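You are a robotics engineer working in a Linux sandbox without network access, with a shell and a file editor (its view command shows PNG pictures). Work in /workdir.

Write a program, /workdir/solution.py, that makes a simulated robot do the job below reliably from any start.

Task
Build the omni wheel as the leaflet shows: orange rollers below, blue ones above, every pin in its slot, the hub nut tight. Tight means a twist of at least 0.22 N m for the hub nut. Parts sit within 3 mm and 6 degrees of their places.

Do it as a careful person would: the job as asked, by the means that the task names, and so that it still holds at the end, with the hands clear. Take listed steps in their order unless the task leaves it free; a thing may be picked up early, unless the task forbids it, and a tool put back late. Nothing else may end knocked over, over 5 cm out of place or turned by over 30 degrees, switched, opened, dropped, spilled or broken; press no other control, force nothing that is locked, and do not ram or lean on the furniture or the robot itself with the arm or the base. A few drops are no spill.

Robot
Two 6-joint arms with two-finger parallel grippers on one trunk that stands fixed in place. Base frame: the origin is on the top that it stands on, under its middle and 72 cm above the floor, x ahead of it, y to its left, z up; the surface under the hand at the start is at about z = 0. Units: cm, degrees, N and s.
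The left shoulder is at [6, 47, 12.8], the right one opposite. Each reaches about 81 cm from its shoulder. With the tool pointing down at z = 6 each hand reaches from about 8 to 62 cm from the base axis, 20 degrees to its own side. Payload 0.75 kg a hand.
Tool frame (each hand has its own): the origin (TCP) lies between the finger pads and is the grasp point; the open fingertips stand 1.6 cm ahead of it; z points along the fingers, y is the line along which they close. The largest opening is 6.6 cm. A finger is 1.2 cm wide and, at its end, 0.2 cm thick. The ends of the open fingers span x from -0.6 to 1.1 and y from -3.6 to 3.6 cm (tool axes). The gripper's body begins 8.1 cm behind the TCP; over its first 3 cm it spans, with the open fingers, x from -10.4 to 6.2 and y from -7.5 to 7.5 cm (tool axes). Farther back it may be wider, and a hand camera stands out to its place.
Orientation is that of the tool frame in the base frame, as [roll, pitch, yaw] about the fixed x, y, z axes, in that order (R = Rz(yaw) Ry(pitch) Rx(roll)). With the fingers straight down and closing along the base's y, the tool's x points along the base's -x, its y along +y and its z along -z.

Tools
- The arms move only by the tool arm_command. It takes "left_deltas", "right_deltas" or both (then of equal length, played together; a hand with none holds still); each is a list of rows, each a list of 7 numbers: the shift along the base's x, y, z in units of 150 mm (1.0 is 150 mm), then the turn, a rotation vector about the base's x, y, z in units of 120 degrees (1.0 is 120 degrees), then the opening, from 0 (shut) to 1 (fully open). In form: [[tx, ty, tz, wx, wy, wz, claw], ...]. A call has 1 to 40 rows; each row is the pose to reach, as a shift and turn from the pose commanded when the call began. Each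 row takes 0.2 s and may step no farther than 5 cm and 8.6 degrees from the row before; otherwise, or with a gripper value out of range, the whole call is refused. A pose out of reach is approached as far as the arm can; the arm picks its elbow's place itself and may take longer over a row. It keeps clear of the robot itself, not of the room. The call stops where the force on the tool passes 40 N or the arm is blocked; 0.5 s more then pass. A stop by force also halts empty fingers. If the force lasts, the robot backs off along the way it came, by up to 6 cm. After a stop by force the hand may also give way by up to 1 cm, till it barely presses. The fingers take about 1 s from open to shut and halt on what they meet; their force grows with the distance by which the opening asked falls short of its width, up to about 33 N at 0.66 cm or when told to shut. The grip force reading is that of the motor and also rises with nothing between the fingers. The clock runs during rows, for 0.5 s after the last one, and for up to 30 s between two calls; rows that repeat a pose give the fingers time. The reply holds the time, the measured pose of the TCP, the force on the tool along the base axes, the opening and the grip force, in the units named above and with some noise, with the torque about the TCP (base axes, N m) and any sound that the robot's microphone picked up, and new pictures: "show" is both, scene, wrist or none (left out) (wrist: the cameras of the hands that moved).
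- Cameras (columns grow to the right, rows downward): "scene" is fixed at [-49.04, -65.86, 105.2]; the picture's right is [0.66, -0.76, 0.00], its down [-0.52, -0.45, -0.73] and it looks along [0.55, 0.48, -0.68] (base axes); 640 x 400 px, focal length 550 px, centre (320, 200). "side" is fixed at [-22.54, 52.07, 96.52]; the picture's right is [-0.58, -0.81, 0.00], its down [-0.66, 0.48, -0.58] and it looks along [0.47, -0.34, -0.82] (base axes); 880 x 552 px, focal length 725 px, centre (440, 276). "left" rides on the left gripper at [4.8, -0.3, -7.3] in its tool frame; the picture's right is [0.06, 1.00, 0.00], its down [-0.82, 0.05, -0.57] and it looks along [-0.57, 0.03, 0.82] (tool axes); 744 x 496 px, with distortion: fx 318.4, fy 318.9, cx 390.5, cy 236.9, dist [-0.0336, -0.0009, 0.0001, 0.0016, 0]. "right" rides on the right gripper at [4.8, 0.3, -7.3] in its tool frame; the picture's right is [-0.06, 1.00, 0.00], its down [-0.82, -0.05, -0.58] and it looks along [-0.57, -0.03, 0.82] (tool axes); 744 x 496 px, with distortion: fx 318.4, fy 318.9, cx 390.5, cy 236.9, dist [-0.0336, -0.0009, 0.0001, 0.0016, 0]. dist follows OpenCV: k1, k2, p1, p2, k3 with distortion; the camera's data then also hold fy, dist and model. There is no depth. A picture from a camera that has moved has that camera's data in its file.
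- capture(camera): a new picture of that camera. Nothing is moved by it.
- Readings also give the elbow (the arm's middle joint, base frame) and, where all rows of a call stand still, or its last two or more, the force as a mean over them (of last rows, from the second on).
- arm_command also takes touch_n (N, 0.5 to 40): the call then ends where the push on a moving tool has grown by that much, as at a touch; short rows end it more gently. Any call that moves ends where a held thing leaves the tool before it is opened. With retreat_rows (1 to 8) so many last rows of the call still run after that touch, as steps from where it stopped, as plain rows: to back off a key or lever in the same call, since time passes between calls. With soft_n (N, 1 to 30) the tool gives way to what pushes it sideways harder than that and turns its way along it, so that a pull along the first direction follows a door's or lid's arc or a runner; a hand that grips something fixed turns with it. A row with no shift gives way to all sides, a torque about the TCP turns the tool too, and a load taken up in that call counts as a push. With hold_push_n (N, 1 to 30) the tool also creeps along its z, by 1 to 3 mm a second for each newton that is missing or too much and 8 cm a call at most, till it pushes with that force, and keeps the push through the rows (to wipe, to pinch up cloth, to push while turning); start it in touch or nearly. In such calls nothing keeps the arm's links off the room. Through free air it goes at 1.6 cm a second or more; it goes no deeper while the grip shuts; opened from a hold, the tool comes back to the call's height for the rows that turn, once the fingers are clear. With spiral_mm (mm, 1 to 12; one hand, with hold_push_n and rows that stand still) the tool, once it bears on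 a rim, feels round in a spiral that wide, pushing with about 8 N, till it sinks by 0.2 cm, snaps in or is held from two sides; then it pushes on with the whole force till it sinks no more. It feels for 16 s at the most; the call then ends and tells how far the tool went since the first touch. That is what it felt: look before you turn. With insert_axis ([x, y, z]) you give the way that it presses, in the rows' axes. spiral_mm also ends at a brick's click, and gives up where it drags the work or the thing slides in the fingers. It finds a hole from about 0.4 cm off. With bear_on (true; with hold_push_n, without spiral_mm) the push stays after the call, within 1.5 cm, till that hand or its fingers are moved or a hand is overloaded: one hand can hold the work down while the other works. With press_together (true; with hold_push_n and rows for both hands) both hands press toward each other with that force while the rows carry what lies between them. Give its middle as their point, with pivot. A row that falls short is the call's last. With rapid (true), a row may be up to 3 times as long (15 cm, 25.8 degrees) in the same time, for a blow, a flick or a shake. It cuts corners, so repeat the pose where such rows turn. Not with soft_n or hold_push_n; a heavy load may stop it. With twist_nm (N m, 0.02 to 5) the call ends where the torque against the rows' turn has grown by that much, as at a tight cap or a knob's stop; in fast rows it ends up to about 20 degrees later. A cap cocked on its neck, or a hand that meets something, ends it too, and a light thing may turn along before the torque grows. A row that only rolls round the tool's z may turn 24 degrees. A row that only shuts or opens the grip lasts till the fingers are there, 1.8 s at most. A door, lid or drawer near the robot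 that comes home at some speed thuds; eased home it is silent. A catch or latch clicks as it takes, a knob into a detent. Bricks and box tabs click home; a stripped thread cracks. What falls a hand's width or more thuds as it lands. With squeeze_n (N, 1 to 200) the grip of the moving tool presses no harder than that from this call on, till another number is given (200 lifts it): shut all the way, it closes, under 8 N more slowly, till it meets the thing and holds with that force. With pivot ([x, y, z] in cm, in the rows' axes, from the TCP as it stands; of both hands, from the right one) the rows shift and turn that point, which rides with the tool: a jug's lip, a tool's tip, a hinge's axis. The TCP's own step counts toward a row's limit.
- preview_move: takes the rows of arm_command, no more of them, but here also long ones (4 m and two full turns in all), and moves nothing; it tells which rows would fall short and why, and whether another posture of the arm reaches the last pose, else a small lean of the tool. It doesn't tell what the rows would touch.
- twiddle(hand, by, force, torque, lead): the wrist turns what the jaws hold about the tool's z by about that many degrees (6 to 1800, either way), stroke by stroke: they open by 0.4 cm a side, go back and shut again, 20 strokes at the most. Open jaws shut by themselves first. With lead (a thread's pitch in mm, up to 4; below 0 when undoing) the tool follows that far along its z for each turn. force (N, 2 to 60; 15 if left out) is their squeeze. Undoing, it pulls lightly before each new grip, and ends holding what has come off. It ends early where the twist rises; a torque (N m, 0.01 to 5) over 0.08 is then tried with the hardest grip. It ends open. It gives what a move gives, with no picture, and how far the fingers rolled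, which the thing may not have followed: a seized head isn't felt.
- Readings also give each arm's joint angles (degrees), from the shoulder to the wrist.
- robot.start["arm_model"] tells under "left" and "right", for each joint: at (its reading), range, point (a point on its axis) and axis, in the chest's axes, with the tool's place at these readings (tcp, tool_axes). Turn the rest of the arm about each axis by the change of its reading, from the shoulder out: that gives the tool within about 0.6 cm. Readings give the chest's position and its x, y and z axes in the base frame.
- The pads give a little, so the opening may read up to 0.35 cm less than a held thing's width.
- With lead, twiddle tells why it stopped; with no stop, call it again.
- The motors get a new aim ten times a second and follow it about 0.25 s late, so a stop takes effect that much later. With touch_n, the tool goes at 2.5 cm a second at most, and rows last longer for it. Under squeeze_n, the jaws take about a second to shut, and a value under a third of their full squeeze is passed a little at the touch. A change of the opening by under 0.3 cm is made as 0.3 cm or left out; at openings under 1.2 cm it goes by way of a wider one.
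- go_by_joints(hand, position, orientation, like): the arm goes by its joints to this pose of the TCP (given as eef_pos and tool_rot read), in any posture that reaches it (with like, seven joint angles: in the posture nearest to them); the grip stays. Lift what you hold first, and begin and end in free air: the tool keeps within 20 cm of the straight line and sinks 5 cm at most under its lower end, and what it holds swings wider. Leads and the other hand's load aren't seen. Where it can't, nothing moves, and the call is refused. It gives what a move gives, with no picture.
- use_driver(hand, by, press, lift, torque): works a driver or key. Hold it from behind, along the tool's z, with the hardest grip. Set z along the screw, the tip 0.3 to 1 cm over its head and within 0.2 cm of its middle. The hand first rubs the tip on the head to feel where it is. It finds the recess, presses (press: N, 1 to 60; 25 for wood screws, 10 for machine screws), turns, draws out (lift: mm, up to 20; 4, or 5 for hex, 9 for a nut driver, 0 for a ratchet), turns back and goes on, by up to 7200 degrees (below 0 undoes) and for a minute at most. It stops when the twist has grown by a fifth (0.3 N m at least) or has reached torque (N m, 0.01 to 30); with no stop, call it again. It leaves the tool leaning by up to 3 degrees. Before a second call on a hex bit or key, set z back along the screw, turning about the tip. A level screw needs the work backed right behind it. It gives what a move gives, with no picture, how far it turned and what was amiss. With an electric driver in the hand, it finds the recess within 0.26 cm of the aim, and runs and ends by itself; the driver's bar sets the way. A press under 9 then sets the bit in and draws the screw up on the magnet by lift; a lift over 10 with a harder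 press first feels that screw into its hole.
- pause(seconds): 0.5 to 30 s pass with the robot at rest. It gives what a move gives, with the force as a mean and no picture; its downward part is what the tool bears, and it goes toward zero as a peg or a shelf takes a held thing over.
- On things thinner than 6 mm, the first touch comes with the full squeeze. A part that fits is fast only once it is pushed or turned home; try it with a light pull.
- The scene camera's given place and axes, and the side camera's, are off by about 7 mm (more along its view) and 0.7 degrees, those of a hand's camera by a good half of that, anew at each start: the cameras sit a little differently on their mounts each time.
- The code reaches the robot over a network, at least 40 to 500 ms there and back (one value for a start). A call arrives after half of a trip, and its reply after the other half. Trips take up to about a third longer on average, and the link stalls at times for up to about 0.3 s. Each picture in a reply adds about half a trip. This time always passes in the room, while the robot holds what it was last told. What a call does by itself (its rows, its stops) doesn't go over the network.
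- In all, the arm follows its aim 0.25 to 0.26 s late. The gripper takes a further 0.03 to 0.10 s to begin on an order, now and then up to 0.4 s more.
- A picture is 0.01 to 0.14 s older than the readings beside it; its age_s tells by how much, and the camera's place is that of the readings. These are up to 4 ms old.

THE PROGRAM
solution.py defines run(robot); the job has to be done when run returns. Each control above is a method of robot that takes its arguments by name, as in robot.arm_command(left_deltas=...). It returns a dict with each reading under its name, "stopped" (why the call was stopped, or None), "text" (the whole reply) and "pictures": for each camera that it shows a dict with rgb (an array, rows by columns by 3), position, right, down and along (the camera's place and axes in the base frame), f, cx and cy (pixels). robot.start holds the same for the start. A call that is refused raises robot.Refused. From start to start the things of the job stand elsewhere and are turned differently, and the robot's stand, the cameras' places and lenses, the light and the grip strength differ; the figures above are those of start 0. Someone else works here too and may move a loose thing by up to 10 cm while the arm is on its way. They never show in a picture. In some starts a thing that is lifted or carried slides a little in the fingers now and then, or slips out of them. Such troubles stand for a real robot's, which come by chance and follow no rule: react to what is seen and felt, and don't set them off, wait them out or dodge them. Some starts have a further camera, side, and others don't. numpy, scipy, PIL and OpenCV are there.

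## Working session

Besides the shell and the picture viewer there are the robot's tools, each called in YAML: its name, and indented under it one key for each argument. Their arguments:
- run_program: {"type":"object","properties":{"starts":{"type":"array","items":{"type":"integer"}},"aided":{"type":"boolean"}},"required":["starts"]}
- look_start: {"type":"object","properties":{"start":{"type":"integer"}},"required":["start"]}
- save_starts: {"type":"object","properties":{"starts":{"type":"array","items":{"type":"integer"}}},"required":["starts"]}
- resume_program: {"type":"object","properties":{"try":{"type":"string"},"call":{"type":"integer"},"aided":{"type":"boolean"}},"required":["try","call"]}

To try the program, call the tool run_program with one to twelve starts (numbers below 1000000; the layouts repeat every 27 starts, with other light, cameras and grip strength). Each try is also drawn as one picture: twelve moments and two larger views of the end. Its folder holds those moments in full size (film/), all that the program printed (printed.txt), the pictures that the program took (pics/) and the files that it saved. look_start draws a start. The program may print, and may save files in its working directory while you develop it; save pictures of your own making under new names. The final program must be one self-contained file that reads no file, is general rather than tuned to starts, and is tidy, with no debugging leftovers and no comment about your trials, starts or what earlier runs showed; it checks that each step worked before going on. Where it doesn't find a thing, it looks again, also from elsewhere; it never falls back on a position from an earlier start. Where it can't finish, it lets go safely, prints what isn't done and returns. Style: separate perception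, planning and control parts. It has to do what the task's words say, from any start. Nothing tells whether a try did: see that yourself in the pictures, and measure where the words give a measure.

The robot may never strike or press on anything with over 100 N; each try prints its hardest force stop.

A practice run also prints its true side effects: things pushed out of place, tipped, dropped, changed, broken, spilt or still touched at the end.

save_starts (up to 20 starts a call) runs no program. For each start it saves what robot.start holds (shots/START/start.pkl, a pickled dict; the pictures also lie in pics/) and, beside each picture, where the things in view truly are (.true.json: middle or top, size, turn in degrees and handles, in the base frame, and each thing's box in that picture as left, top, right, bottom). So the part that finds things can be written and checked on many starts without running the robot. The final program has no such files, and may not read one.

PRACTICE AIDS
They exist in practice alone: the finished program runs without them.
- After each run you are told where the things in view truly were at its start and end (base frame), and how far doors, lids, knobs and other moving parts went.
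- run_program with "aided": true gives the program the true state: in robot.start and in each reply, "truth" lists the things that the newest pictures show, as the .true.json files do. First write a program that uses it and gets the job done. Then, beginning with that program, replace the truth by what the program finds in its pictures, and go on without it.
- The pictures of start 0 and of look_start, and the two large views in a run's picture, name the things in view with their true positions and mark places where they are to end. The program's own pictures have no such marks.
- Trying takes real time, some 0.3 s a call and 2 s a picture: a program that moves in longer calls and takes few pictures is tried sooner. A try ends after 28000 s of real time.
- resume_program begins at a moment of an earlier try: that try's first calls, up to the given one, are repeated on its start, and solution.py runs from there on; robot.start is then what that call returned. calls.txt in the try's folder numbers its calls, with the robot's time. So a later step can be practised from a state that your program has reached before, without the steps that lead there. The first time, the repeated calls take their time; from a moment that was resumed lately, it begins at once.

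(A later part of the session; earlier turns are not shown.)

```bash
cd /workdir && cat src/80_build.py src/82_nut.py src/85_job.py src/90_main.py
```

```text
# ============================================================================
# Control, part 3: fitting parts to the wheel
# ============================================================================

PRESS = 0.5   # the soft arm is aimed this far beyond a seat, to push with a few newtons
# Heights over its seat that a part has to get down to in turn: onto the hexagon or the stud that guides it, and home.
GATES = {MIDDLE: (3.3, 0.0), COVER: (0.93, 0.0), NUT: (0.75,)}


class Fitter(Crew):
    # ---- checking ----

    def lies_right(self, view, part, seat):
        """Measures a part at its seat, and enters it as fitted or as loose."""
        scene = self.scene
        seen = scene.refit(view, part)
        error = seat.error(part.T)
        dbg('  RESULT', seen, error)  #DBG
        if seat.kind in ROLLERS:
            right = seen and pin_miss(error) < 0.33 and error[2] < 0.6
        elif seat.kind == NUT:
            right = seen and norm(error[:2]) < 0.6 and error[2] < 1.2
        else:
            right = seen and error[2] < 0.25 and norm(error[3:5]) < 2 and abs(error[5]) < 6
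        scene.wheel = [thing for thing in scene.wheel if thing is not part]
        if right:
            if seat.kind in PLATES:
                scene.move_wheel(shift(part.T[:3, 3] - seat.part.T[:3, 3]) @ scene.top.T)
            part.T = raised(seat.part.T, error[2] if seat.kind == NUT else 0.0)
            scene.wheel.append(part)
        elif not seen:
            scene.things.remove(part)
        return right

    def rollers_lie_right(self, hand):
        view = self.find_wheel(hand)
        kind = ORANGE if self.scene.top.kind == HUB else BLUE
        places = seats(self.scene.top, kind)
        return all([self.lies_right(view, roller, min(places, key=lambda seat: apart(seat.part.T, roller.T)))
                    for roller in self.scene.fitted(kind)])

    def measure(self, hand, least=100):
        """Measures the load and the wheel in one picture; False if the wheel doesn't show where it was."""
        view = hand.look()
        self.check_load(hand)
        if not refit_load(view, hand.load):
            raise Setback(f"the {hand.load.kind} doesn't show in the fingers")
        return self.scene.refit_wheel(view, [hand.load.at(view.tool @ hand.load.T)], least)

    # ---- fitting ----

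    def fit(self, hand, seat):
        """Puts the load into its seat and lets go of it."""
        T = self.size_up(hand, seat)
        if not (self.seat_roller if seat.kind in ROLLERS else self.seat_plate)(hand, seat, T):
            raise Setback(f"the {seat.kind} doesn't go into its place")
        part = seat.part
        if seat.kind == NUT:
            hand.spin(hand.q, spin_range(self.planner, hand.arm, hand.q)[1], 12, RUNNING_PUSH)
            part.T = raised(part.T, GATES[NUT][0])
        self.let_go(hand, hand.opening + 0.1 + SPARE_TO_LEAVE)
        self.scene.things.append(part)
        view = hand.look()
        if seat.kind not in PLATES:
            self.scene.refit_wheel(view)
        if not self.lies_right(view, part, seat):
            raise Setback(f"the {seat.kind} doesn't lie right")

    def stance_at(self, hand, seat, near=None):
        stance = best_stance(self.planner, hand.arm, seat.part, held(hand), SPARE_TO_LEAVE, seat.entry + 0.5, near)
        if stance is None:
            raise Setback(f"the {seat.kind} can't be fitted as it is held")
        return stance.T

    def size_up(self, hand, seat):
        """Brings the load to where the camera sees the wheel past it; returns the tool's pose for the seat."""
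        for _ in range(3):
            T = self.stance_at(hand, seat, hand.T)
            if seat.kind in PLATES:
                places = [shift(side * T[:3, 1] * (1, 1, 0)) @ raised(T, seat.entry + 1) for side in (14, -14, 11, -11)]
                places.sort(key=lambda place: norm(place[:3, 3] - hand.arm.shoulder))
            else:
                places = [raised(T, height) for height in (7, 5, 3.5, seat.entry + 0.5)]
            goals = [q for place in places if (q := hand.arm.joints(place)) is not None and strain(q) < 8]
            self.travel(hand, next((q for q in goals if self.planner.clearance(hand.arm, q, hand.opening, hand.load) > 0.3), None))
            if self.measure(hand):
                return self.stance_at(hand, seat, T)
            self.find_wheel(hand)
        raise Setback("the wheel doesn't show")

    def hover(self, hand, seat, T):
        """Holds the load exactly over its seat; returns the tool's pose for the seat."""
        T = self.stance_at(hand, seat, T)
        for _ in range(4):
            hand.settle(raised(T, seat.entry))
            self.measure(hand, 1000 if seat.kind == MIDDLE else 100)
            T = self.stance_at(hand, seat, T)
            error = load_error(hand, seat)
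            dbg('  hover error', error, 'tilt', tilt(T))  #DBG
            if norm(error[:2]) < 0.14 and norm(error[3:]) < 2.5:
                break
        return T

    @staticmethod
    def draw_out(hand, seat):
        hand.glide(raised(hand.T, max(seat.entry + 0.3 - load_error(hand, seat)[2], 0.3)))

    def seat_roller(self, hand, seat, T):
        """Presses a roller gently home; False unless both pins get into their slots.

        The arm yields away from its shoulder as it goes down, so the aim lies a little toward the shoulder,
        and then away from the wall on which an end of the roller has caught.
        """
        lead = 0.1 * unit(hand.arm.shoulder - T[:3, 3]) @ seat.part.T[:3, 0]
        for _ in range(5):
            T = self.hover(hand, replace(seat, offset=seat.offset @ shift(lead, 0, 0)), T)
            before = load_error(hand, seat)
            hand.glide(raised(T, -PRESS), 0.6)
            self.measure(hand)
            error = load_error(hand, seat)
            dbg('  down error', error, 'lead', lead)  #DBG
            if error[2] < 0.5 and pin_miss(error) < 0.22:
                return True
            lead += 0.07 * np.clip(error[4] - before[4], -1, 1) * (error[2] > 0.6)
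            self.draw_out(hand, seat)
        return False

    def seat_plate(self, hand, seat, T):
        """Lowers a plate or the nut over the hub's stud; False if it doesn't get down."""
        self.travel(hand, hand.arm.joints(raised(T, seat.entry + 0.5)))
        for _ in range(4):
            T = self.hover(hand, seat, T)
            if self.lower_plate(hand, seat, T):
                return True
            self.draw_out(hand, seat)
        return False

    def lower_plate(self, hand, seat, T):
        """Presses gently down, swaying where the load catches; False if it stays too high."""
        for gate in GATES[seat.kind]:
            aim = raised(T, gate - PRESS)
            for sway in (0, 0.15, 0.3):
                if sway:
                    hand.move(*swaying(aim, (aim @ hand.load.T)[:3, 3], sway), pace=0.7)
                else:
                    hand.glide(aim, 0.6)
                height = load_error(hand, seat)[2]
                dbg('  gate', gate, sway, load_error(hand, seat))  #DBG
                if height < gate + 0.22:
                    break
            if height > gate + 0.35:
                return False
        return True

    def shift_wheel(self, hand, hold, spot):
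        """Carries the wheel by its stud, just clear of the table, till the hub is on the spot."""
        hub = self.scene.wheel[0]
        self.grip(hand, hub, hold)
        motion = shift(*(spot[:2, 3] - hub.T[:2, 3]), 0) @ hub.T @ turn("z", heading((inv(hub.T) @ spot)[:3, 0])) @ inv(hub.T)
        start, end = hand.T, motion @ hand.T
        try:
            hand.move(raised(start, 1.3), *[raised(between(start, end, share), 1.3) for share in (0.33, 0.67, 1)],
                      raised(end, -0.1), pace=0.5)
            self.scene.move_wheel(motion @ self.scene.top.T)
        finally:
            self.let_go(hand, hold.width + SPARE_TO_TAKE)
        self.find_wheel(hand)


def load_error(hand, seat):
    return seat.error(hand.T @ hand.load.T)


def pin_miss(error):
    """How far to the side of its slot the worse pin of a roller is."""
    return abs(error[1]) + 2.1 * abs(math.radians(error[5]))


def swaying(T, middle, size):
    """Poses round a pose, shifted sideways by the size and turned a little about the upright through a point."""
    return [shift(middle + (x * size, y * size, 0)) @ turn("z", 12 * size * twist) @ shift(-middle) @ T
            for x, y, twist in ((1, 0, 1), (0, 1, -1), (-1, 0, 1), (0, -1, -1), (0, 0, 0))]
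# ============================================================================
# Control, part 4: screwing the nut down
# ============================================================================

NUT_HOLD = Hold(shift(0, 0, 2.3) @ DOWN, 2 * NUT_RADIUS, 0.0, True)   # high enough for the fingertips to clear the cover
# Under the running push the wheel slips on the table once the nut is down, which spares the thread.
RUNNING_PUSH, HOLDING_PUSHES = 3.0, (8.0, 14.0, 20.0)
SEATING_TWIST, TIGHT_TWIST = 0.15, 0.42   # N m as read; the job asks for 0.22
MOST_TURNS = 11


class Tightener(Fitter):
    def tighten(self):
        """Turns the nut on the stud, stroke by stroke, until it sits on the cover and is tight."""
        hand, nut = self.nearer_hand(), self.scene.fitted(NUT)[0]
        self.grip(hand, nut, NUT_HOLD)
        low, high = spin_range(self.planner, hand.arm, hand.q)
        try:
            for _ in range(math.ceil(360 * MOST_TURNS / max(high - low, 40))):
                if self.stroke(hand, high):
                    break
                self.grip_anew(hand, nut, low)
            else:
                raise Setback("the nut doesn't get tight")
        finally:
            self.let_go(hand, NUT_HOLD.width + SPARE_TO_TAKE)
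        if self.nut_height(self.find_wheel(hand), nut) > 0.35:
            raise Setback("the nut is fast before it is down")

    def on_stud(self, hand, height, spin=0.0):
        return reachable(upright(hand.arm, np.r_[self.scene.top.T[:2, 3], height], spin))

    def nut_height(self, view, nut):
        seat = seats(self.scene.top, NUT)[0]
        if not self.lies_right(view, nut, seat):
            raise Setback("the nut isn't on the stud")
        return seat.error(nut.T)[2]

    def stroke(self, hand, end):
        """Turns the nut till the wrist is at the end; True if it is tight by then."""
        for spin in np.linspace(hand.q[5], end, 2 + int((end - hand.q[5]) / 160))[1:]:
            hand.spin(self.on_stud(hand, hand.T[2, 3] - 0.03), spin, 20, RUNNING_PUSH)
            dbg('  stroke', spin, hand.q[5], hand.twist, hand.opening)  #DBG
            if hand.twist > SEATING_TWIST and self.pull_tight(hand):
                return True
        return False

    @staticmethod
    def pull_tight(hand):
        """Presses the wheel onto the table and winds the springy wrist up; True if the nut then bears the twist."""
        q = hand.q
        for push, windup in zip(HOLDING_PUSHES, (2.2, 2.8, 3.2)):
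            hand.spin(q, hand.q[5] + windup, 1.0, push)
            dbg('  tight', push, hand.q[5] - q[5], hand.twist)  #DBG
            if hand.twist > TIGHT_TWIST:
                return True
            if hand.twist < SEATING_TWIST:
                break
        return False

    def grip_anew(self, hand, nut, spin):
        """Opens the fingers, turns them back to the spin and shuts them on the nut where it now is."""
        hand.relax()
        hand.set_fingers(NUT_HOLD.width + 1.6)
        hand.spin(self.on_stud(hand, hand.T[2, 3]), spin, 22)
        view = hand.look()
        if not (self.scene.refit_wheel(view) or self.scene.refind_wheel(view)):
            raise Missing("the wheel isn't where it was", self.scene.top)
        self.nut_height(view, nut)
        T = hand.arm.tool(self.on_stud(hand, (nut.T @ inv(NUT_HOLD.T))[2, 3], hand.q[5]))
        if norm(T[:3, 3] - hand.T[:3, 3]) > 0.25:
            hand.settle(T, 0.15)
        hand.set_fingers(0)
        if abs(hand.opening - NUT_HOLD.width) > 0.4:
            raise Setback("the fingers didn't get hold of the nut")
# ============================================================================
# Control, part 5: the job, step by step
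# ============================================================================

ORDER = (ORANGE, MIDDLE, BLUE, COVER, NUT)
PATIENCE = 12   # setbacks in a row, with the wheel getting no further


class Builder(Tightener):
    def __init__(self, robot):
        super().__init__(robot)
        self.tight, self.failed = False, []

    def unfitted(self):
        return [kind for kind in ORDER if len(self.scene.fitted(kind)) < STOCK[kind]]

    def build(self):
        setback, furthest, tries = None, 0, 0
        while not self.tight:
            if len(self.scene.wheel) > furthest:
                furthest, tries, self.failed = len(self.scene.wheel), 0, []
            if (tries := tries + 1) > PATIENCE:
                raise setback or Setback("the work doesn't get any further")
            dbg_scene(self)  #DBG
            try:
                if setback:
                    self.recover(setback)
                setback = None
                self.step()
            except Setback as trouble:
                dbg('SETBACK', trouble.args[0])  #DBG
                setback = trouble

    def step(self):
        if not self.scene.wheel:
            self.survey()
        elif self.unfitted():
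            self.add(self.unfitted()[0])
        else:
            self.tighten()
            self.tight = True

    def recover(self, setback):
        """Frees the hands, and looks for what has gone missing."""
        if isinstance(setback, Missing) and setback.part not in self.scene.wheel:
            self.scene.things = self.scene.others(setback.part)
        for hand in self.hands:
            if hand.load:
                self.put_down(hand, free_spots(self.planner, hand.load, hand.T[:2, 3]))
        if isinstance(setback, Missing):
            if setback.part in self.scene.wheel:
                self.find_wheel(self.nearer_hand())
            else:
                self.search(setback.part.kind, setback.part.T[:3, 3], 3)

    def add(self, kind):
        """Carries a part of the kind to the wheel, or a stage of the way."""
        scene = self.scene
        if not scene.loose(kind):
            self.search(kind)
        if not scene.loose(kind):
            raise Setback(f"no {kind} is to be seen")
        astray = [part for part in scene.loose(kind) if apart(part.T, scene.top.T) < RIM_RADIUS + 2]
        if not astray and (carry := plan_shift(self.planner, kind)):
            dbg('SHIFT', carry.part.T[:3, 3], to_vector(inv(carry.part.T) @ carry.spot), carry.arm.side, carry.cost)  #DBG
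            self.shift_wheel(self.hand_of(carry.arm), carry.hold, carry.spot)
        carry = plan_carry(self.planner, astray or scene.loose(kind), free_seats(scene, kind), self.failed,
                           aside=bool(astray) and kind in PLATES)
        if carry is None:
            raise Setback(f"no hand can take the {kind}")
        dbg('CARRY', kind, carry.part.T[:3, 3], carry.arm.side, 'lean', tilt(carry.hold.T), 'cost', carry.cost, 'seat' if carry.seat else carry.spot[:3, 3], carry.seat and carry.seat.part.T[:3, 3])  #DBG
        hand = self.hand_of(carry.arm)
        if carry.seat and kind in PLATES and not self.rollers_lie_right(hand):
            raise Setback("a roller has left its slots")
        self.failed.append(carry)   # until the wheel gets further
        self.take(hand, carry.part, carry.hold)
        if carry.seat is None:
            self.put_down(hand, [carry.spot, *free_spots(self.planner, carry.part, carry.spot[:2, 3])])
        else:
            self.fit(hand, carry.seat)

    def withdraw(self):
        """Lays down whatever is still held, and takes the hands away."""
        for hand in sorted(self.hands, key=lambda hand: hand.T[2, 3]):
            with contextlib.suppress(Setback):
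                if hand.load:
                    self.put_down(hand, free_spots(self.planner, hand.load, hand.T[:2, 3]))
            with contextlib.suppress(Setback):
                self.park(hand)
def run(robot):
    robot = Spy(robot)  #DBG
    builder = Builder(robot)
    try:
        builder.build()
        print("Done: the wheel is built and its nut is tight.")
    except Setback as setback:
        left = [f"fitting the {kind}" for kind in builder.unfitted()] + ["tightening the nut"]
        print(f"Not done, as {setback}: {', '.join(left)}.")
    finally:
        builder.withdraw()
        dbg_end()  #DBG
```

```bash
cd /workdir && cat src/30_vision.py src/32_find.py src/35_calib.py src/40_scene.py
```

```text
# ============================================================================
# Perception, part 1: pictures, and fitting a shape's edges to them
# ============================================================================

class View:
    """One picture; self.T is the camera's pose in the base frame."""

    def __init__(self, picture):
        self.rgb = picture["rgb"]
        self.size = np.array(self.rgb.shape[1::-1])
        self.f = np.array([picture["f"], picture.get("fy", picture["f"])])
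        self.centre = np.array([picture["cx"], picture["cy"]])
        self.dist = np.array(picture.get("dist", np.zeros(5)), float)
        axes = np.c_[picture["right"], picture["down"], picture["along"]]
        self.T = pose(Rotation.from_matrix(axes).as_matrix(), picture["position"])
        self.blockers, self.masks = [], {}
        self.tones = np.sqrt(cv2.GaussianBlur(self.rgb.astype(np.float32), (0, 0), 0.6) + 6.0)

    @property
    def eye(self):
        return self.T[:3, 3]

    def pixels(self, points):
        """Pixels of base-frame points, and whether they are in the picture."""
        p = apply(inv(self.T), points)
        x, y = (p[..., :2] / np.maximum(p[..., 2:], 1e-3)).T
        k1, k2, p1, p2, _ = self.dist
        r2 = np.minimum(x * x + y * y, 4.0)
        gain = 1 + k1 * r2 + k2 * r2 * r2
        bent = np.stack([x * gain + 2 * p1 * x * y + p2 * (r2 + 2 * x * x),
                         y * gain + p1 * (r2 + 2 * y * y) + 2 * p2 * x * y]).T
        uv = bent * self.f + self.centre
        return uv, (p[..., 2] > 0.5) & (uv > 3).all(-1) & (uv < self.size - 4).all(-1)

    def rays(self, uv):
        K = np.array([[self.f[0], 0, self.centre[0]], [0, self.f[1], self.centre[1]], [0, 0, 1]])
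        xy = cv2.undistortPoints(np.asarray(uv, float).reshape(-1, 1, 2), K, self.dist)[:, 0]
        return unit(np.c_[xy, np.ones(len(xy))] @ self.T[:3, :3].T)

    def on_plane(self, uv, z):
        rays = self.rays(uv)
        return self.eye + rays * ((z - self.eye[2]) / np.minimum(rays[:, 2:], -1e-3))

    def sample(self, image, uv):
        uv = np.asarray(uv, np.float32)
        flat = uv.reshape(-1, 2)
        flat = np.pad(flat, ((0, -len(flat) % 1024), (0, 0))).reshape(-1, 1024, 2)
        values = cv2.remap(image, flat, None, cv2.INTER_LINEAR, borderMode=cv2.BORDER_REPLICATE)
        return values.reshape(-1, *image.shape[2:])[:uv.size // 2].reshape(uv.shape[:-1] + image.shape[2:])

    def sees(self, points, others=()):
        """Which base-frame points are in the picture and not behind a known thing."""
        seen = self.pixels(points)[1]
        for thing in [*self.blockers, *others]:
            back = inv(thing.T)
            seen[seen] = ~thing.shape.hides(apply(back, self.eye), apply(back, points[seen]), grow=0.08)
        return seen


class HandView(View):
    """A picture of a hand's camera, placed by what is known of the arm."""

    def __init__(self, picture, arm, q, opening):
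        super().__init__(picture)
        self.arm, self.q, self.opening, self.fingers = arm, q, opening, make_fingers(opening)
        self.place()

    def place(self):
        self.tool = self.arm.tool(self.q)
        self.T = self.tool @ self.arm.mount
        self.blockers = [Thing("fingers", self.tool, self.fingers)]


def visible_edges(view, shape, T, others=()):
    eye = apply(inv(T), view.eye)
    points, tangents = shape.edges(eye)
    keep = np.linalg.norm(np.cross(tangents, unit(points - eye)), axis=1) > 0.3
    keep[keep] = view.sees(apply(T, points[keep]), others)
    keep[keep] = ~shape.hides(eye, points[keep])
    return points[keep], tangents[keep]


def edge_normals(view, T, points, tangents):
    uv = view.pixels(apply(T, points))[0]
    along = unit(view.pixels(apply(T, points + 0.02 * tangents))[0] - uv)
    return uv, along[:, ::-1] * (1, -1)


def edge_candidates(view, uv, normals, reach):
    """For each sample, the offsets (px) and strengths of the picture's edges along its normal."""
    steps = np.arange(-reach - 1.5, reach + 1.6, 1.0)
    sideways = normals[:, ::-1] * (1, -1)
    line = uv[:, None] + steps[:, None] * normals[:, None]
    profile = sum(view.sample(view.tones, line + k * sideways[:, None]) for k in (-1.3, 0, 1.3)) / 3
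    slope = np.linalg.norm(np.diff(profile, axis=1), axis=2)
    before, here, after = slope[:, :-2], slope[:, 1:-1], slope[:, 2:]
    peak = (here >= before) & (here > after)
    offsets = steps[1:-2] + 0.5 + 0.5 * (before - after) / np.minimum(before - 2 * here + after, -1e-6) * peak
    return offsets, peak * np.clip((here - 0.2) / 0.8, 0, 1) * (0.6 + 0.4 * np.minimum(here / 2.5, 1))


def fit(view, thing, spread, reach=8, others=(), expected=None):
    """The thing at the nearby pose where its edges lie on the picture's; reach is in pixels.

    spread holds the uncertainty of the expected pose (the thing's, if none is given): three shifts
    and three turns, in the thing's own axes.
    """
    T = thing.T
    back = inv(T if expected is None else expected)
    stiffness = np.diag(1 / np.square(spread))
    support, points = 0.0, []
    for window in (reach, max(3, reach // 2), 3):
        points, tangents = visible_edges(view, thing.shape, T, others)
        if len(points) < 8:
            return replace(thing, support=0.0, count=0)
        uv, normals = edge_normals(view, T, points, tangents)
        offsets, strength = edge_candidates(view, uv, normals, window)
        nudges = np.eye(6) * 1e-2
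        J = np.stack([((view.pixels(apply(T @ from_vector(n), points))[0] - uv) * normals).sum(1) * 1e2
                      for n in nudges], 1)
        drift, step = to_vector(back @ T), np.zeros(6)
        for sigma in np.geomspace(max(window / 2, 1), max(window / 5, 0.7), 6):
            miss = offsets - (J @ step)[:, None]
            w = strength * np.exp(-0.5 * (miss / sigma) ** 2)
            w /= w.sum(1, keepdims=True) + 0.15
            gain = 0.15 / sigma ** 2
            H = gain * (J.T * w.sum(1)) @ J + stiffness
            step = np.linalg.solve(H, gain * J.T @ (w * offsets).sum(1) - stiffness @ drift)
        T = T @ from_vector(step)
        miss = offsets - (J @ step)[:, None]
        support = float((np.minimum(strength * 2, 1) * np.exp(-0.5 * (miss / 0.9) ** 2)).max(1).mean())
    return replace(thing, T=T, support=support, count=len(points))


def flattened(view, frame, low, high, scale, others=()):
    """The picture's tones on a rectangle of the frame's xy-plane, and where that plane is in sight."""
    x, y = (np.arange(a, b, 1 / scale) for a, b in zip(low, high))
    grid = apply(frame, np.stack(np.meshgrid(x, y, [0.0]), -1).reshape(-1, 3))
    tones = view.sample(view.tones, view.pixels(grid)[0]).reshape(len(y), len(x), 3)
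    return tones, view.sees(grid, others).reshape(len(y), len(x))


def likely_poses(view, shape, frame, low, high, yaws, count, others=(), scale=5.0, slack=0.2):
    """Poses on a rectangle of the frame's xy-plane at which the edges of the shape's face suit the picture best."""
    tones, seen = flattened(view, frame @ shift(0, 0, shape.face), low, high, scale, others)
    gx, gy = cv2.Sobel(tones, cv2.CV_32F, 1, 0) / 8, cv2.Sobel(tones, cv2.CV_32F, 0, 1) / 8
    doubled = np.dstack([(gx * gx - gy * gy).sum(2), 2 * (gx * gy).sum(2)])
    size = np.linalg.norm(doubled, axis=2, keepdims=True) + 1e-6
    doubled *= np.clip((np.sqrt(size) - 0.1) / 0.5, 0, 1) / size * minimum_filter(seen, 5)[..., None]
    doubled = cv2.GaussianBlur(doubled, (0, 0), slack * scale)
    on_face = (np.abs(shape.points[:, 2] - shape.face) < 0.05) & (np.abs(shape.tangents[:, 2]) < 0.1)
    half = math.ceil(np.linalg.norm(shape.points[on_face, :2], axis=1).max() * scale) + 1
    scores = []
    for yaw in yaws:
        u, v = np.round(apply(turn("z", yaw), shape.points[on_face])[:, :2] * scale + half).astype(int).T
        angle = 2 * np.arctan2(*apply(turn("z", yaw + 90), shape.tangents[on_face]).T[1::-1])
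        pattern = np.zeros((2, 2 * half + 1, 2 * half + 1), np.float32)
        np.add.at(pattern[0], (v, u), np.cos(angle))
        np.add.at(pattern[1], (v, u), np.sin(angle))
        scores.append(sum(cv2.filter2D(doubled[..., k], -1, pattern[k], borderType=cv2.BORDER_CONSTANT)
                          for k in (0, 1)) / len(u))
    best, best_yaw = np.max(scores, 0), np.argmax(scores, 0)
    peaks = np.argwhere((best == maximum_filter(best, round(1.5 * scale))) & (best > 0.05))
    return [(best[v, u], frame @ shift(low[0] + u / scale, low[1] + v / scale, 0) @ turn("z", yaws[best_yaw[v, u]]))
            for v, u in sorted(peaks, key=lambda p: -best[tuple(p)])[:count]]


def home_in(view, thing, spread, others=(), slack=0.7):
    """Fit from a guess whose edges may be off by the slack (cm)."""
    reach = round(np.clip(slack * view.f[0] / norm(thing.T[:3, 3] - view.eye), 5, 20))
    rough = fit(view, thing, spread, reach, others)
    return fit(view, rough, spread, max(4, reach // 2), others, expected=thing.T)
# ============================================================================
# Perception, part 2: finding things
# ============================================================================

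TABLE_LOW, TABLE_HIGH = np.array([-6.0, -72.0]), np.array([68.0, 72.0])
SURFACE = 0.1   # between the bare table and the mat
LYING = np.array([1.5, 1.5, 0.03, 0.3, 0.3, 20.0])   # doubt in the pose of a thing that lies flat on the table


def merit(thing):
    """How much of a picture speaks for a fitted thing."""
    return (thing.support - 0.35) * thing.count


def colour_mask(view, kind):
    """Which pixels have the colour of a roller, the nut or a rack."""
    if kind not in view.masks:
        r, g, b = cv2.GaussianBlur(view.rgb.astype(np.float32), (0, 0), 0.8).transpose(2, 0, 1)
        if kind == BLUE:
            mask = binary_fill_holes((b > 1.5 * r + 6) & (b > 1.3 * g))
        elif kind == ORANGE:
            vivid = (r > 35) & (b < 0.25 * r) & (g < 0.65 * r - 0.4 * b)
            mask = binary_fill_holes((vivid | (r - b > 145)) & (g > 0.3 * r))
        elif kind == NUT:
            mask = binary_fill_holes((r > 30) & (b < 0.3 * r) & (g < 0.26 * r))
        else:
            mask = (r > 50) & (b > 0.68 * r) & (g < 1.1 * r)
        view.masks[kind] = mask.astype(np.uint8)
    return view.masks[kind]


def colour_share(view, thing, others=()):
    """How much of what should show of a roller, the nut or a rack has its colour."""
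    if thing.kind == NUT:
        inside = ring(1.3, NUT_HEIGHT, 16)
    elif thing.kind == RACK:
        inside = np.array([(x, y, 0.35) for x in np.linspace(-7.5, 7.5, 16) for y in (-1, 1)])
    else:
        inside = np.vstack([apply(turn("y", 90), ring(0.6, x, 6)) for x in np.linspace(-1.3, 1.3, 5)])
    points = apply(thing.T, inside)
    points = points[view.sees(points, others)]
    if len(points) < 0.3 * len(inside):
        return 0.0
    return float(view.sample(colour_mask(view, thing.kind), view.pixels(points)[0]).mean())


def find_coloured(view, kind, others=(), height=SURFACE):
    """All rollers of a colour, or the nut, as lying on a surface of that height."""
    mask, found = colour_mask(view, kind).copy(), []
    middle = NUT_HEIGHT / 2 if kind == NUT else ROLLER_RADIUS
    for _ in range(60):
        depth = cv2.distanceTransform(mask, cv2.DIST_L2, 5)
        if depth.max() < 3:
            break
        labels = cv2.connectedComponents((depth > 0.7 * depth.max()).astype(np.uint8))[1]
        uv = np.argwhere(labels == labels.flat[depth.argmax()]).mean(0)[::-1]
        mask[labels == labels.flat[depth.argmax()]] = 0
        cv2.circle(mask, uv.round().astype(int).tolist(), round(1.5 * depth.max()), 0, -1)
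        p = view.on_plane(uv, height + middle)[0]
        thickness = depth.max() * norm(p - view.eye) / view.f[0]
        if (p[:2] < TABLE_LOW).any() or (p[:2] > TABLE_HIGH).any() or thickness < 0.5 or not view.sees(p[None], others)[0]:
            continue
        if kind == NUT:
            guesses = [shift(p - (0, 0, middle))]
        else:
            guesses = [shift(p) @ turn("z", yaw) for yaw in range(0, 180, 30)]
        fits = [home_in(view, Thing(kind, T), LYING, [*others, *found]) for T in guesses]
        best = max(fits, key=lambda thing: thing.support)
        if best.support > 0.45 and colour_share(view, best, others) > 0.7:
            found.append(best)
            outline = cv2.convexHull(view.pixels(apply(best.T, best.shape.corners))[0].round().astype(np.int32))
            cv2.fillConvexPoly(mask, outline, 0)
    return found


def find_outlined(view, kind, others=(), low=TABLE_LOW, high=TABLE_HIGH):
    """Likely places of a hub, a plate or racks that lie flat in a rectangle of the table."""
    if kind != RACK:
        guesses = likely_poses(view, SHAPES[kind], np.eye(4), low, high, np.arange(0, 60, 5), 4, others, scale=4.0)
        return [home_in(view, Thing(kind, T), (1, 1, 1, 3, 3, 5), others) for score, T in guesses if score > 0.12]
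    found = []
    for _, T in likely_poses(view, SHAPES[RACK], np.eye(4), low, high, np.arange(0, 180, 4), 14, others, scale=4.0):
        if colour_share(view, Thing(RACK, T), others) > 0.85:
            fits = [home_in(view, Thing(RACK, T @ shift(0, y, 0)), (1, 1, 0.3, 0.5, 0.5, 4), others, 0.5) for y in (-0.6, 0, 0.6)]
            found.append(max(fits, key=merit))
    return found


def find_leaflet(view):
    """The likeliest pose of the leaflet, which leans back somewhere ahead, facing the robot."""
    guesses = []
    for x in np.arange(42, 62, 1.5):
        for yaw in (-10, -5, 0, 5, 10):
            frame = shift(x, 0, 0.55) @ turn("z", yaw - 90) @ turn("x", 60)
            guesses += [(score, T) for score, T in likely_poses(view, SHAPES[LEAFLET], frame, (-50, -2), (50, 32), [0], 3, scale=2.5, slack=0.35)
                        if abs(T[2, 3] - 0.55) < 1]
    guesses = sorted(guesses, key=lambda guess: -guess[0])[:3]
    return [home_in(view, Thing(LEAFLET, T), (2, 1, 2, 2, 4, 2), slack=1.2) for _, T in guesses]
# ============================================================================
# Perception, part 3: calibration of the arms and their cameras
# ============================================================================

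def find_mount(view):
    """The camera's pose in the tool frame, from where the fingers show in its picture; None if they don't."""
    bare, outline = copy.copy(view), copy.copy(view.fingers)
    bare.T, bare.blockers, outline.solids = np.eye(4), [], []
    outline.points = apply(inv(view.arm.mount), outline.points)
    outline.tangents = outline.tangents @ view.arm.mount[:3, :3]
    best = Thing("fingers", np.eye(4), outline)
    for guess in np.random.default_rng(0).normal(size=(60, 3)) * 0.45:
        found = fit(bare, best.at(shift(guess)), [1, 1, 1, 0.5, 0.5, 0.5], 16, expected=np.eye(4))
        best = max(best, found, key=lambda thing: thing.support)
        if best.support > 0.93:
            break
    return view.arm.mount @ inv(best.T) if best.support > 0.7 else None


@dataclass
class Sighting:
    """A part that lies still, as one view has measured it."""
    view: HandView
    part: str
    in_camera: np.ndarray


def calibrate(arms, mounts, sightings, parts):
    """Corrects the arms so that all sightings of a part agree and the parts lie flat.

    mounts holds what the fingers told, and parts each part's rough pose and the doubt in its height
    and tilt. Returns the parts' poses and each sighting's misfit, in standard deviations.
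    """
    names = list(parts)

    def unpack(x):
        for k, arm in enumerate(arms):
            arm.correct(x[18 * k:18 * k + 18])
        return {name: parts[name][0] @ from_vector(v) for name, v in zip(names, x[18 * len(arms):].reshape(-1, 6))}

    def misfit(sighting, poses):
        arm = sighting.view.arm
        v = to_vector(inv(poses[sighting.part]) @ arm.tool(sighting.view.q) @ arm.mount @ sighting.in_camera)
        v[5] = wrap(v[5], 60)
        far = max(1.0, norm(sighting.in_camera[:3, 3]) / 24)
        return v / np.r_[[0.04 * far ** 2] * 3, 0.25 * far, 0.25 * far, 0.12 * far]

    def residuals(x):
        poses = unpack(x)
        out = [np.arcsinh(misfit(sighting, poses) / 2) * 2 for sighting in sightings]
        for arm, mount in zip(arms, mounts):
            out += [arm.errors / Arm.DOUBT, to_vector(arm.mount @ inv(mount)) / (0.06, 0.05, 0.08, 0.6, 0.6, 0.3)]
        out += [v / (5, 5, *parts[name][1], 10) for name, v in zip(names, x[18 * len(arms):].reshape(-1, 6))]
        return np.concatenate(out)

    start = np.r_[np.concatenate([arm.errors for arm in arms]), np.zeros(6 * len(names))]
    poses = unpack(least_squares(residuals, start, method="lm", xtol=1e-4, ftol=1e-4).x)
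    return poses, [float(np.abs(misfit(sighting, poses)).max()) for sighting in sightings]


def calibrate_on_parts(scene, views, arms, mounts):
    """Calibrates on the hub and the plates, and places them and the views anew."""
    parts = {thing.kind: thing for thing in scene.loose(HUB, MIDDLE, COVER)}
    sightings = []
    for view, part in itertools.product(views, parts.values()):
        middle = part.T[:3, 3]
        if view.sees(middle[None])[0] and norm(middle - view.eye) < 60:
            found = max(find_outlined(view, part.kind, (), middle[:2] - 14, middle[:2] + 14), key=merit, default=None)
            if found and found.support > 0.55 and found.count > 250:
                sightings.append(Sighting(view, part.kind, inv(view.T) @ fit(view, found, (2, 2, 2, 9, 9, 9), 4).T))
    rough = {kind: (level(shift(0, 0, 0.15 * (kind == HUB) - part.T[2, 3]) @ part.T), (0.12, 1, 1) if kind == HUB else (0.05, 0.2, 0.2))
             for kind, part in parts.items()}
    poses, misfits = calibrate(arms, mounts, sightings, rough)
    dbg('calibration', [(s.view.arm.side[0], s.part[0], round(m, 1)) for s, m in zip(sightings, misfits)])  #DBG
    for kind, T in poses.items():
        parts[kind].T = T
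    for view in views:
        view.place()
# ============================================================================
# Perception, part 4: what lies where
# ============================================================================

ROLLERS, PLATES, SMALL = (ORANGE, BLUE), (HUB, MIDDLE, COVER), (ORANGE, BLUE, NUT)
STOCK = {HUB: 1, MIDDLE: 1, COVER: 1, NUT: 1, ORANGE: 6, BLUE: 6}


def round_about(kind):
    """About which of its axes a part looks the same however it is turned."""
    return kind in ROLLERS, False, kind == NUT


def footprints_meet(a, b):
    """Whether two sightings of things are too close together to be of two things."""
    offset = apply(inv(a.T), b.T[:3, 3])
    if a.kind == RACK:
        return abs(offset[0]) < 15 and abs(offset[1]) < 5.5
    return norm(offset[:2]) < (2.0 if a.kind in SMALL else 8.0)


class Scene:
    """All known things; those of the wheel, from the hub up, move together."""

    def __init__(self):
        self.things, self.wheel = [], []

    def loose(self, *kinds):
        return [thing for thing in self.things if thing.kind in kinds and thing not in self.wheel]

    def fitted(self, *kinds):
        return [thing for thing in self.wheel if thing.kind in kinds]

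    @property
    def top(self):
        return self.fitted(*PLATES)[-1]

    def others(self, *things):
        return [thing for thing in self.things if thing not in things]

    def missing(self, kind):
        return STOCK[kind] - sum(thing.kind == kind for thing in self.things)

    def note_leaflet(self, views):
        found = [thing for view in views for thing in find_leaflet(view) if thing.support > 0.45]
        if found:
            self.things = self.others(*self.loose(LEAFLET)) + [max(found, key=merit)]

    def note(self, view, kind):
        """Enters the loose things of a kind that the view shows, and strikes those that have gone."""
        others = self.others(*self.loose(kind))
        if kind in SMALL:
            for thing in self.loose(kind):
                in_sight = view.sees(apply(thing.T, thing.shape.corners), self.others(thing)).mean() > 0.9
                if in_sight and colour_share(view, thing, self.others(thing)) < 0.3:
                    self.things.remove(thing)
            found = find_coloured(view, kind, others)
        else:
            others = self.loose(LEAFLET, *SMALL) + self.wheel
            found = [thing for thing in find_outlined(view, kind, others) if thing.support > 0.5 and thing.count > 200]
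        for thing in found:
            self.enter(thing)

    def enter(self, new):
        """Keeps a sighting if it is better than those that it contradicts."""
        alike = PLATES if new.kind in PLATES else (new.kind,)
        rivals = [thing for thing in self.loose(*alike) if footprints_meet(new, thing)
                  or thing.kind == new.kind and STOCK.get(new.kind) == 1]
        if all(merit(new) > merit(thing) if thing.kind == new.kind else new.support > thing.support for thing in rivals):
            self.things = self.others(*rivals) + [new]

    def refit(self, view, part):
        """Measures a part from close by; False if it isn't about where it was."""
        others = self.others(part)
        near = [thing for thing in others if thing.shape.distances(apply(inv(thing.T), part.T[None, :3, 3]))[0] < 2]
        for rack in (thing for thing in near if thing.kind == RACK):
            found = home_in(view, rack, (0.3, 0.3, 0.1, 0.3, 0.3, 1.5), self.others(rack), 0.3)
            rack.T = found.T if found.support > 0.4 and found.count > 60 else rack.T
        if part.kind not in SMALL:
            guesses, spread = [part], (0.8, 0.8, 0.5, 5, 5, 10)
        elif any(thing.kind == RACK or thing in self.wheel for thing in near):
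            guesses, spread = [part], (0.8, 0.8, 0.3, *np.where(round_about(part.kind), 0.1, 10))
        else:
            guesses, spread = [part, *find_coloured(view, part.kind, others)], LYING * (1, 1, 4, 1, 1, 1)
        fits = [home_in(view, guess, spread, others, 0.5) for guess in guesses if apart(guess.T, part.T) < 3]
        best = max(fits, key=merit)
        dbg_fit('refit', view, best, part, others)  #DBG
        if best.support < 0.45 or best.count < 50:
            return False
        part.T = best.T
        return True

    def refit_wheel(self, view, held=(), least=100):
        """Measures the wheel by its uppermost plate, of which so many edge samples have to show; False if it isn't there."""
        top = self.top
        found = home_in(view, top, (0.5, 0.5, 0.2, 1, 1, 4), [*self.others(top), *held], 0.4)
        dbg_fit('wheel', view, found, top, [*self.others(top), *held])  #DBG
        if found.support < 0.45 or found.count < least:
            return False
        self.move_wheel(found.T)
        return True

    def refind_wheel(self, view, held=()):
        """Finds the wheel after it has been moved; False if the view doesn't show it."""
        top, others = self.top, [*self.loose(LEAFLET), *held]
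        frame = shift(0, 0, top.T[2, 3])
        fits = []
        for _, T in likely_poses(view, top.shape, frame, top.T[:2, 3] - 20, top.T[:2, 3] + 20, np.arange(0, 60, 4), 5, others):
            T = T @ turn("z", -60 * round(heading((inv(top.T) @ T)[:3, 0]) / 60))
            riders = [thing.at(T @ inv(top.T) @ thing.T) for thing in self.wheel if thing is not top]
            fits.append(home_in(view, top.at(T), (1, 1, 0.2, 1, 1, 5), others + riders))
        best = max(fits, key=merit, default=None)
        if best is None or best.support < 0.5 or best.count < 200:
            return False
        dbg_fit('refind', view, best, top, others)  #DBG
        self.move_wheel(best.T)
        return True

    def move_wheel(self, T):
        """Moves the wheel so that its uppermost plate has this pose."""
        motion = T @ np.linalg.inv(self.top.T)
        for thing in self.wheel:
            thing.T = motion @ thing.T


def refit_load(view, load):
    """Measures how a part sits in the fingers (load.T is in the tool frame); False if it doesn't show there."""
    spread = (0.3, 0.3, 0.3, *np.where(round_about(load.kind), 0.1, 4))
    found = home_in(view, load.at(view.tool @ load.T), spread, slack=0.4)
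    if found.support < 0.55:
        for x, z, pitch in itertools.product((-0.7, 0, 0.7), (0, 0.6), (-12, 0, 12)):
            slid = shift(x, 0, z + 1) @ turn("y", pitch) @ shift(0, 0, -1) @ load.T
            found = max(found, home_in(view, load.at(view.tool @ slid), spread, slack=0.4), key=merit)
    dbg_fit('load', view, found, load.at(view.tool @ load.T), [])  #DBG
    if found.support < 0.4:
        return False
    load.T = inv(view.tool) @ found.T
    return True
```

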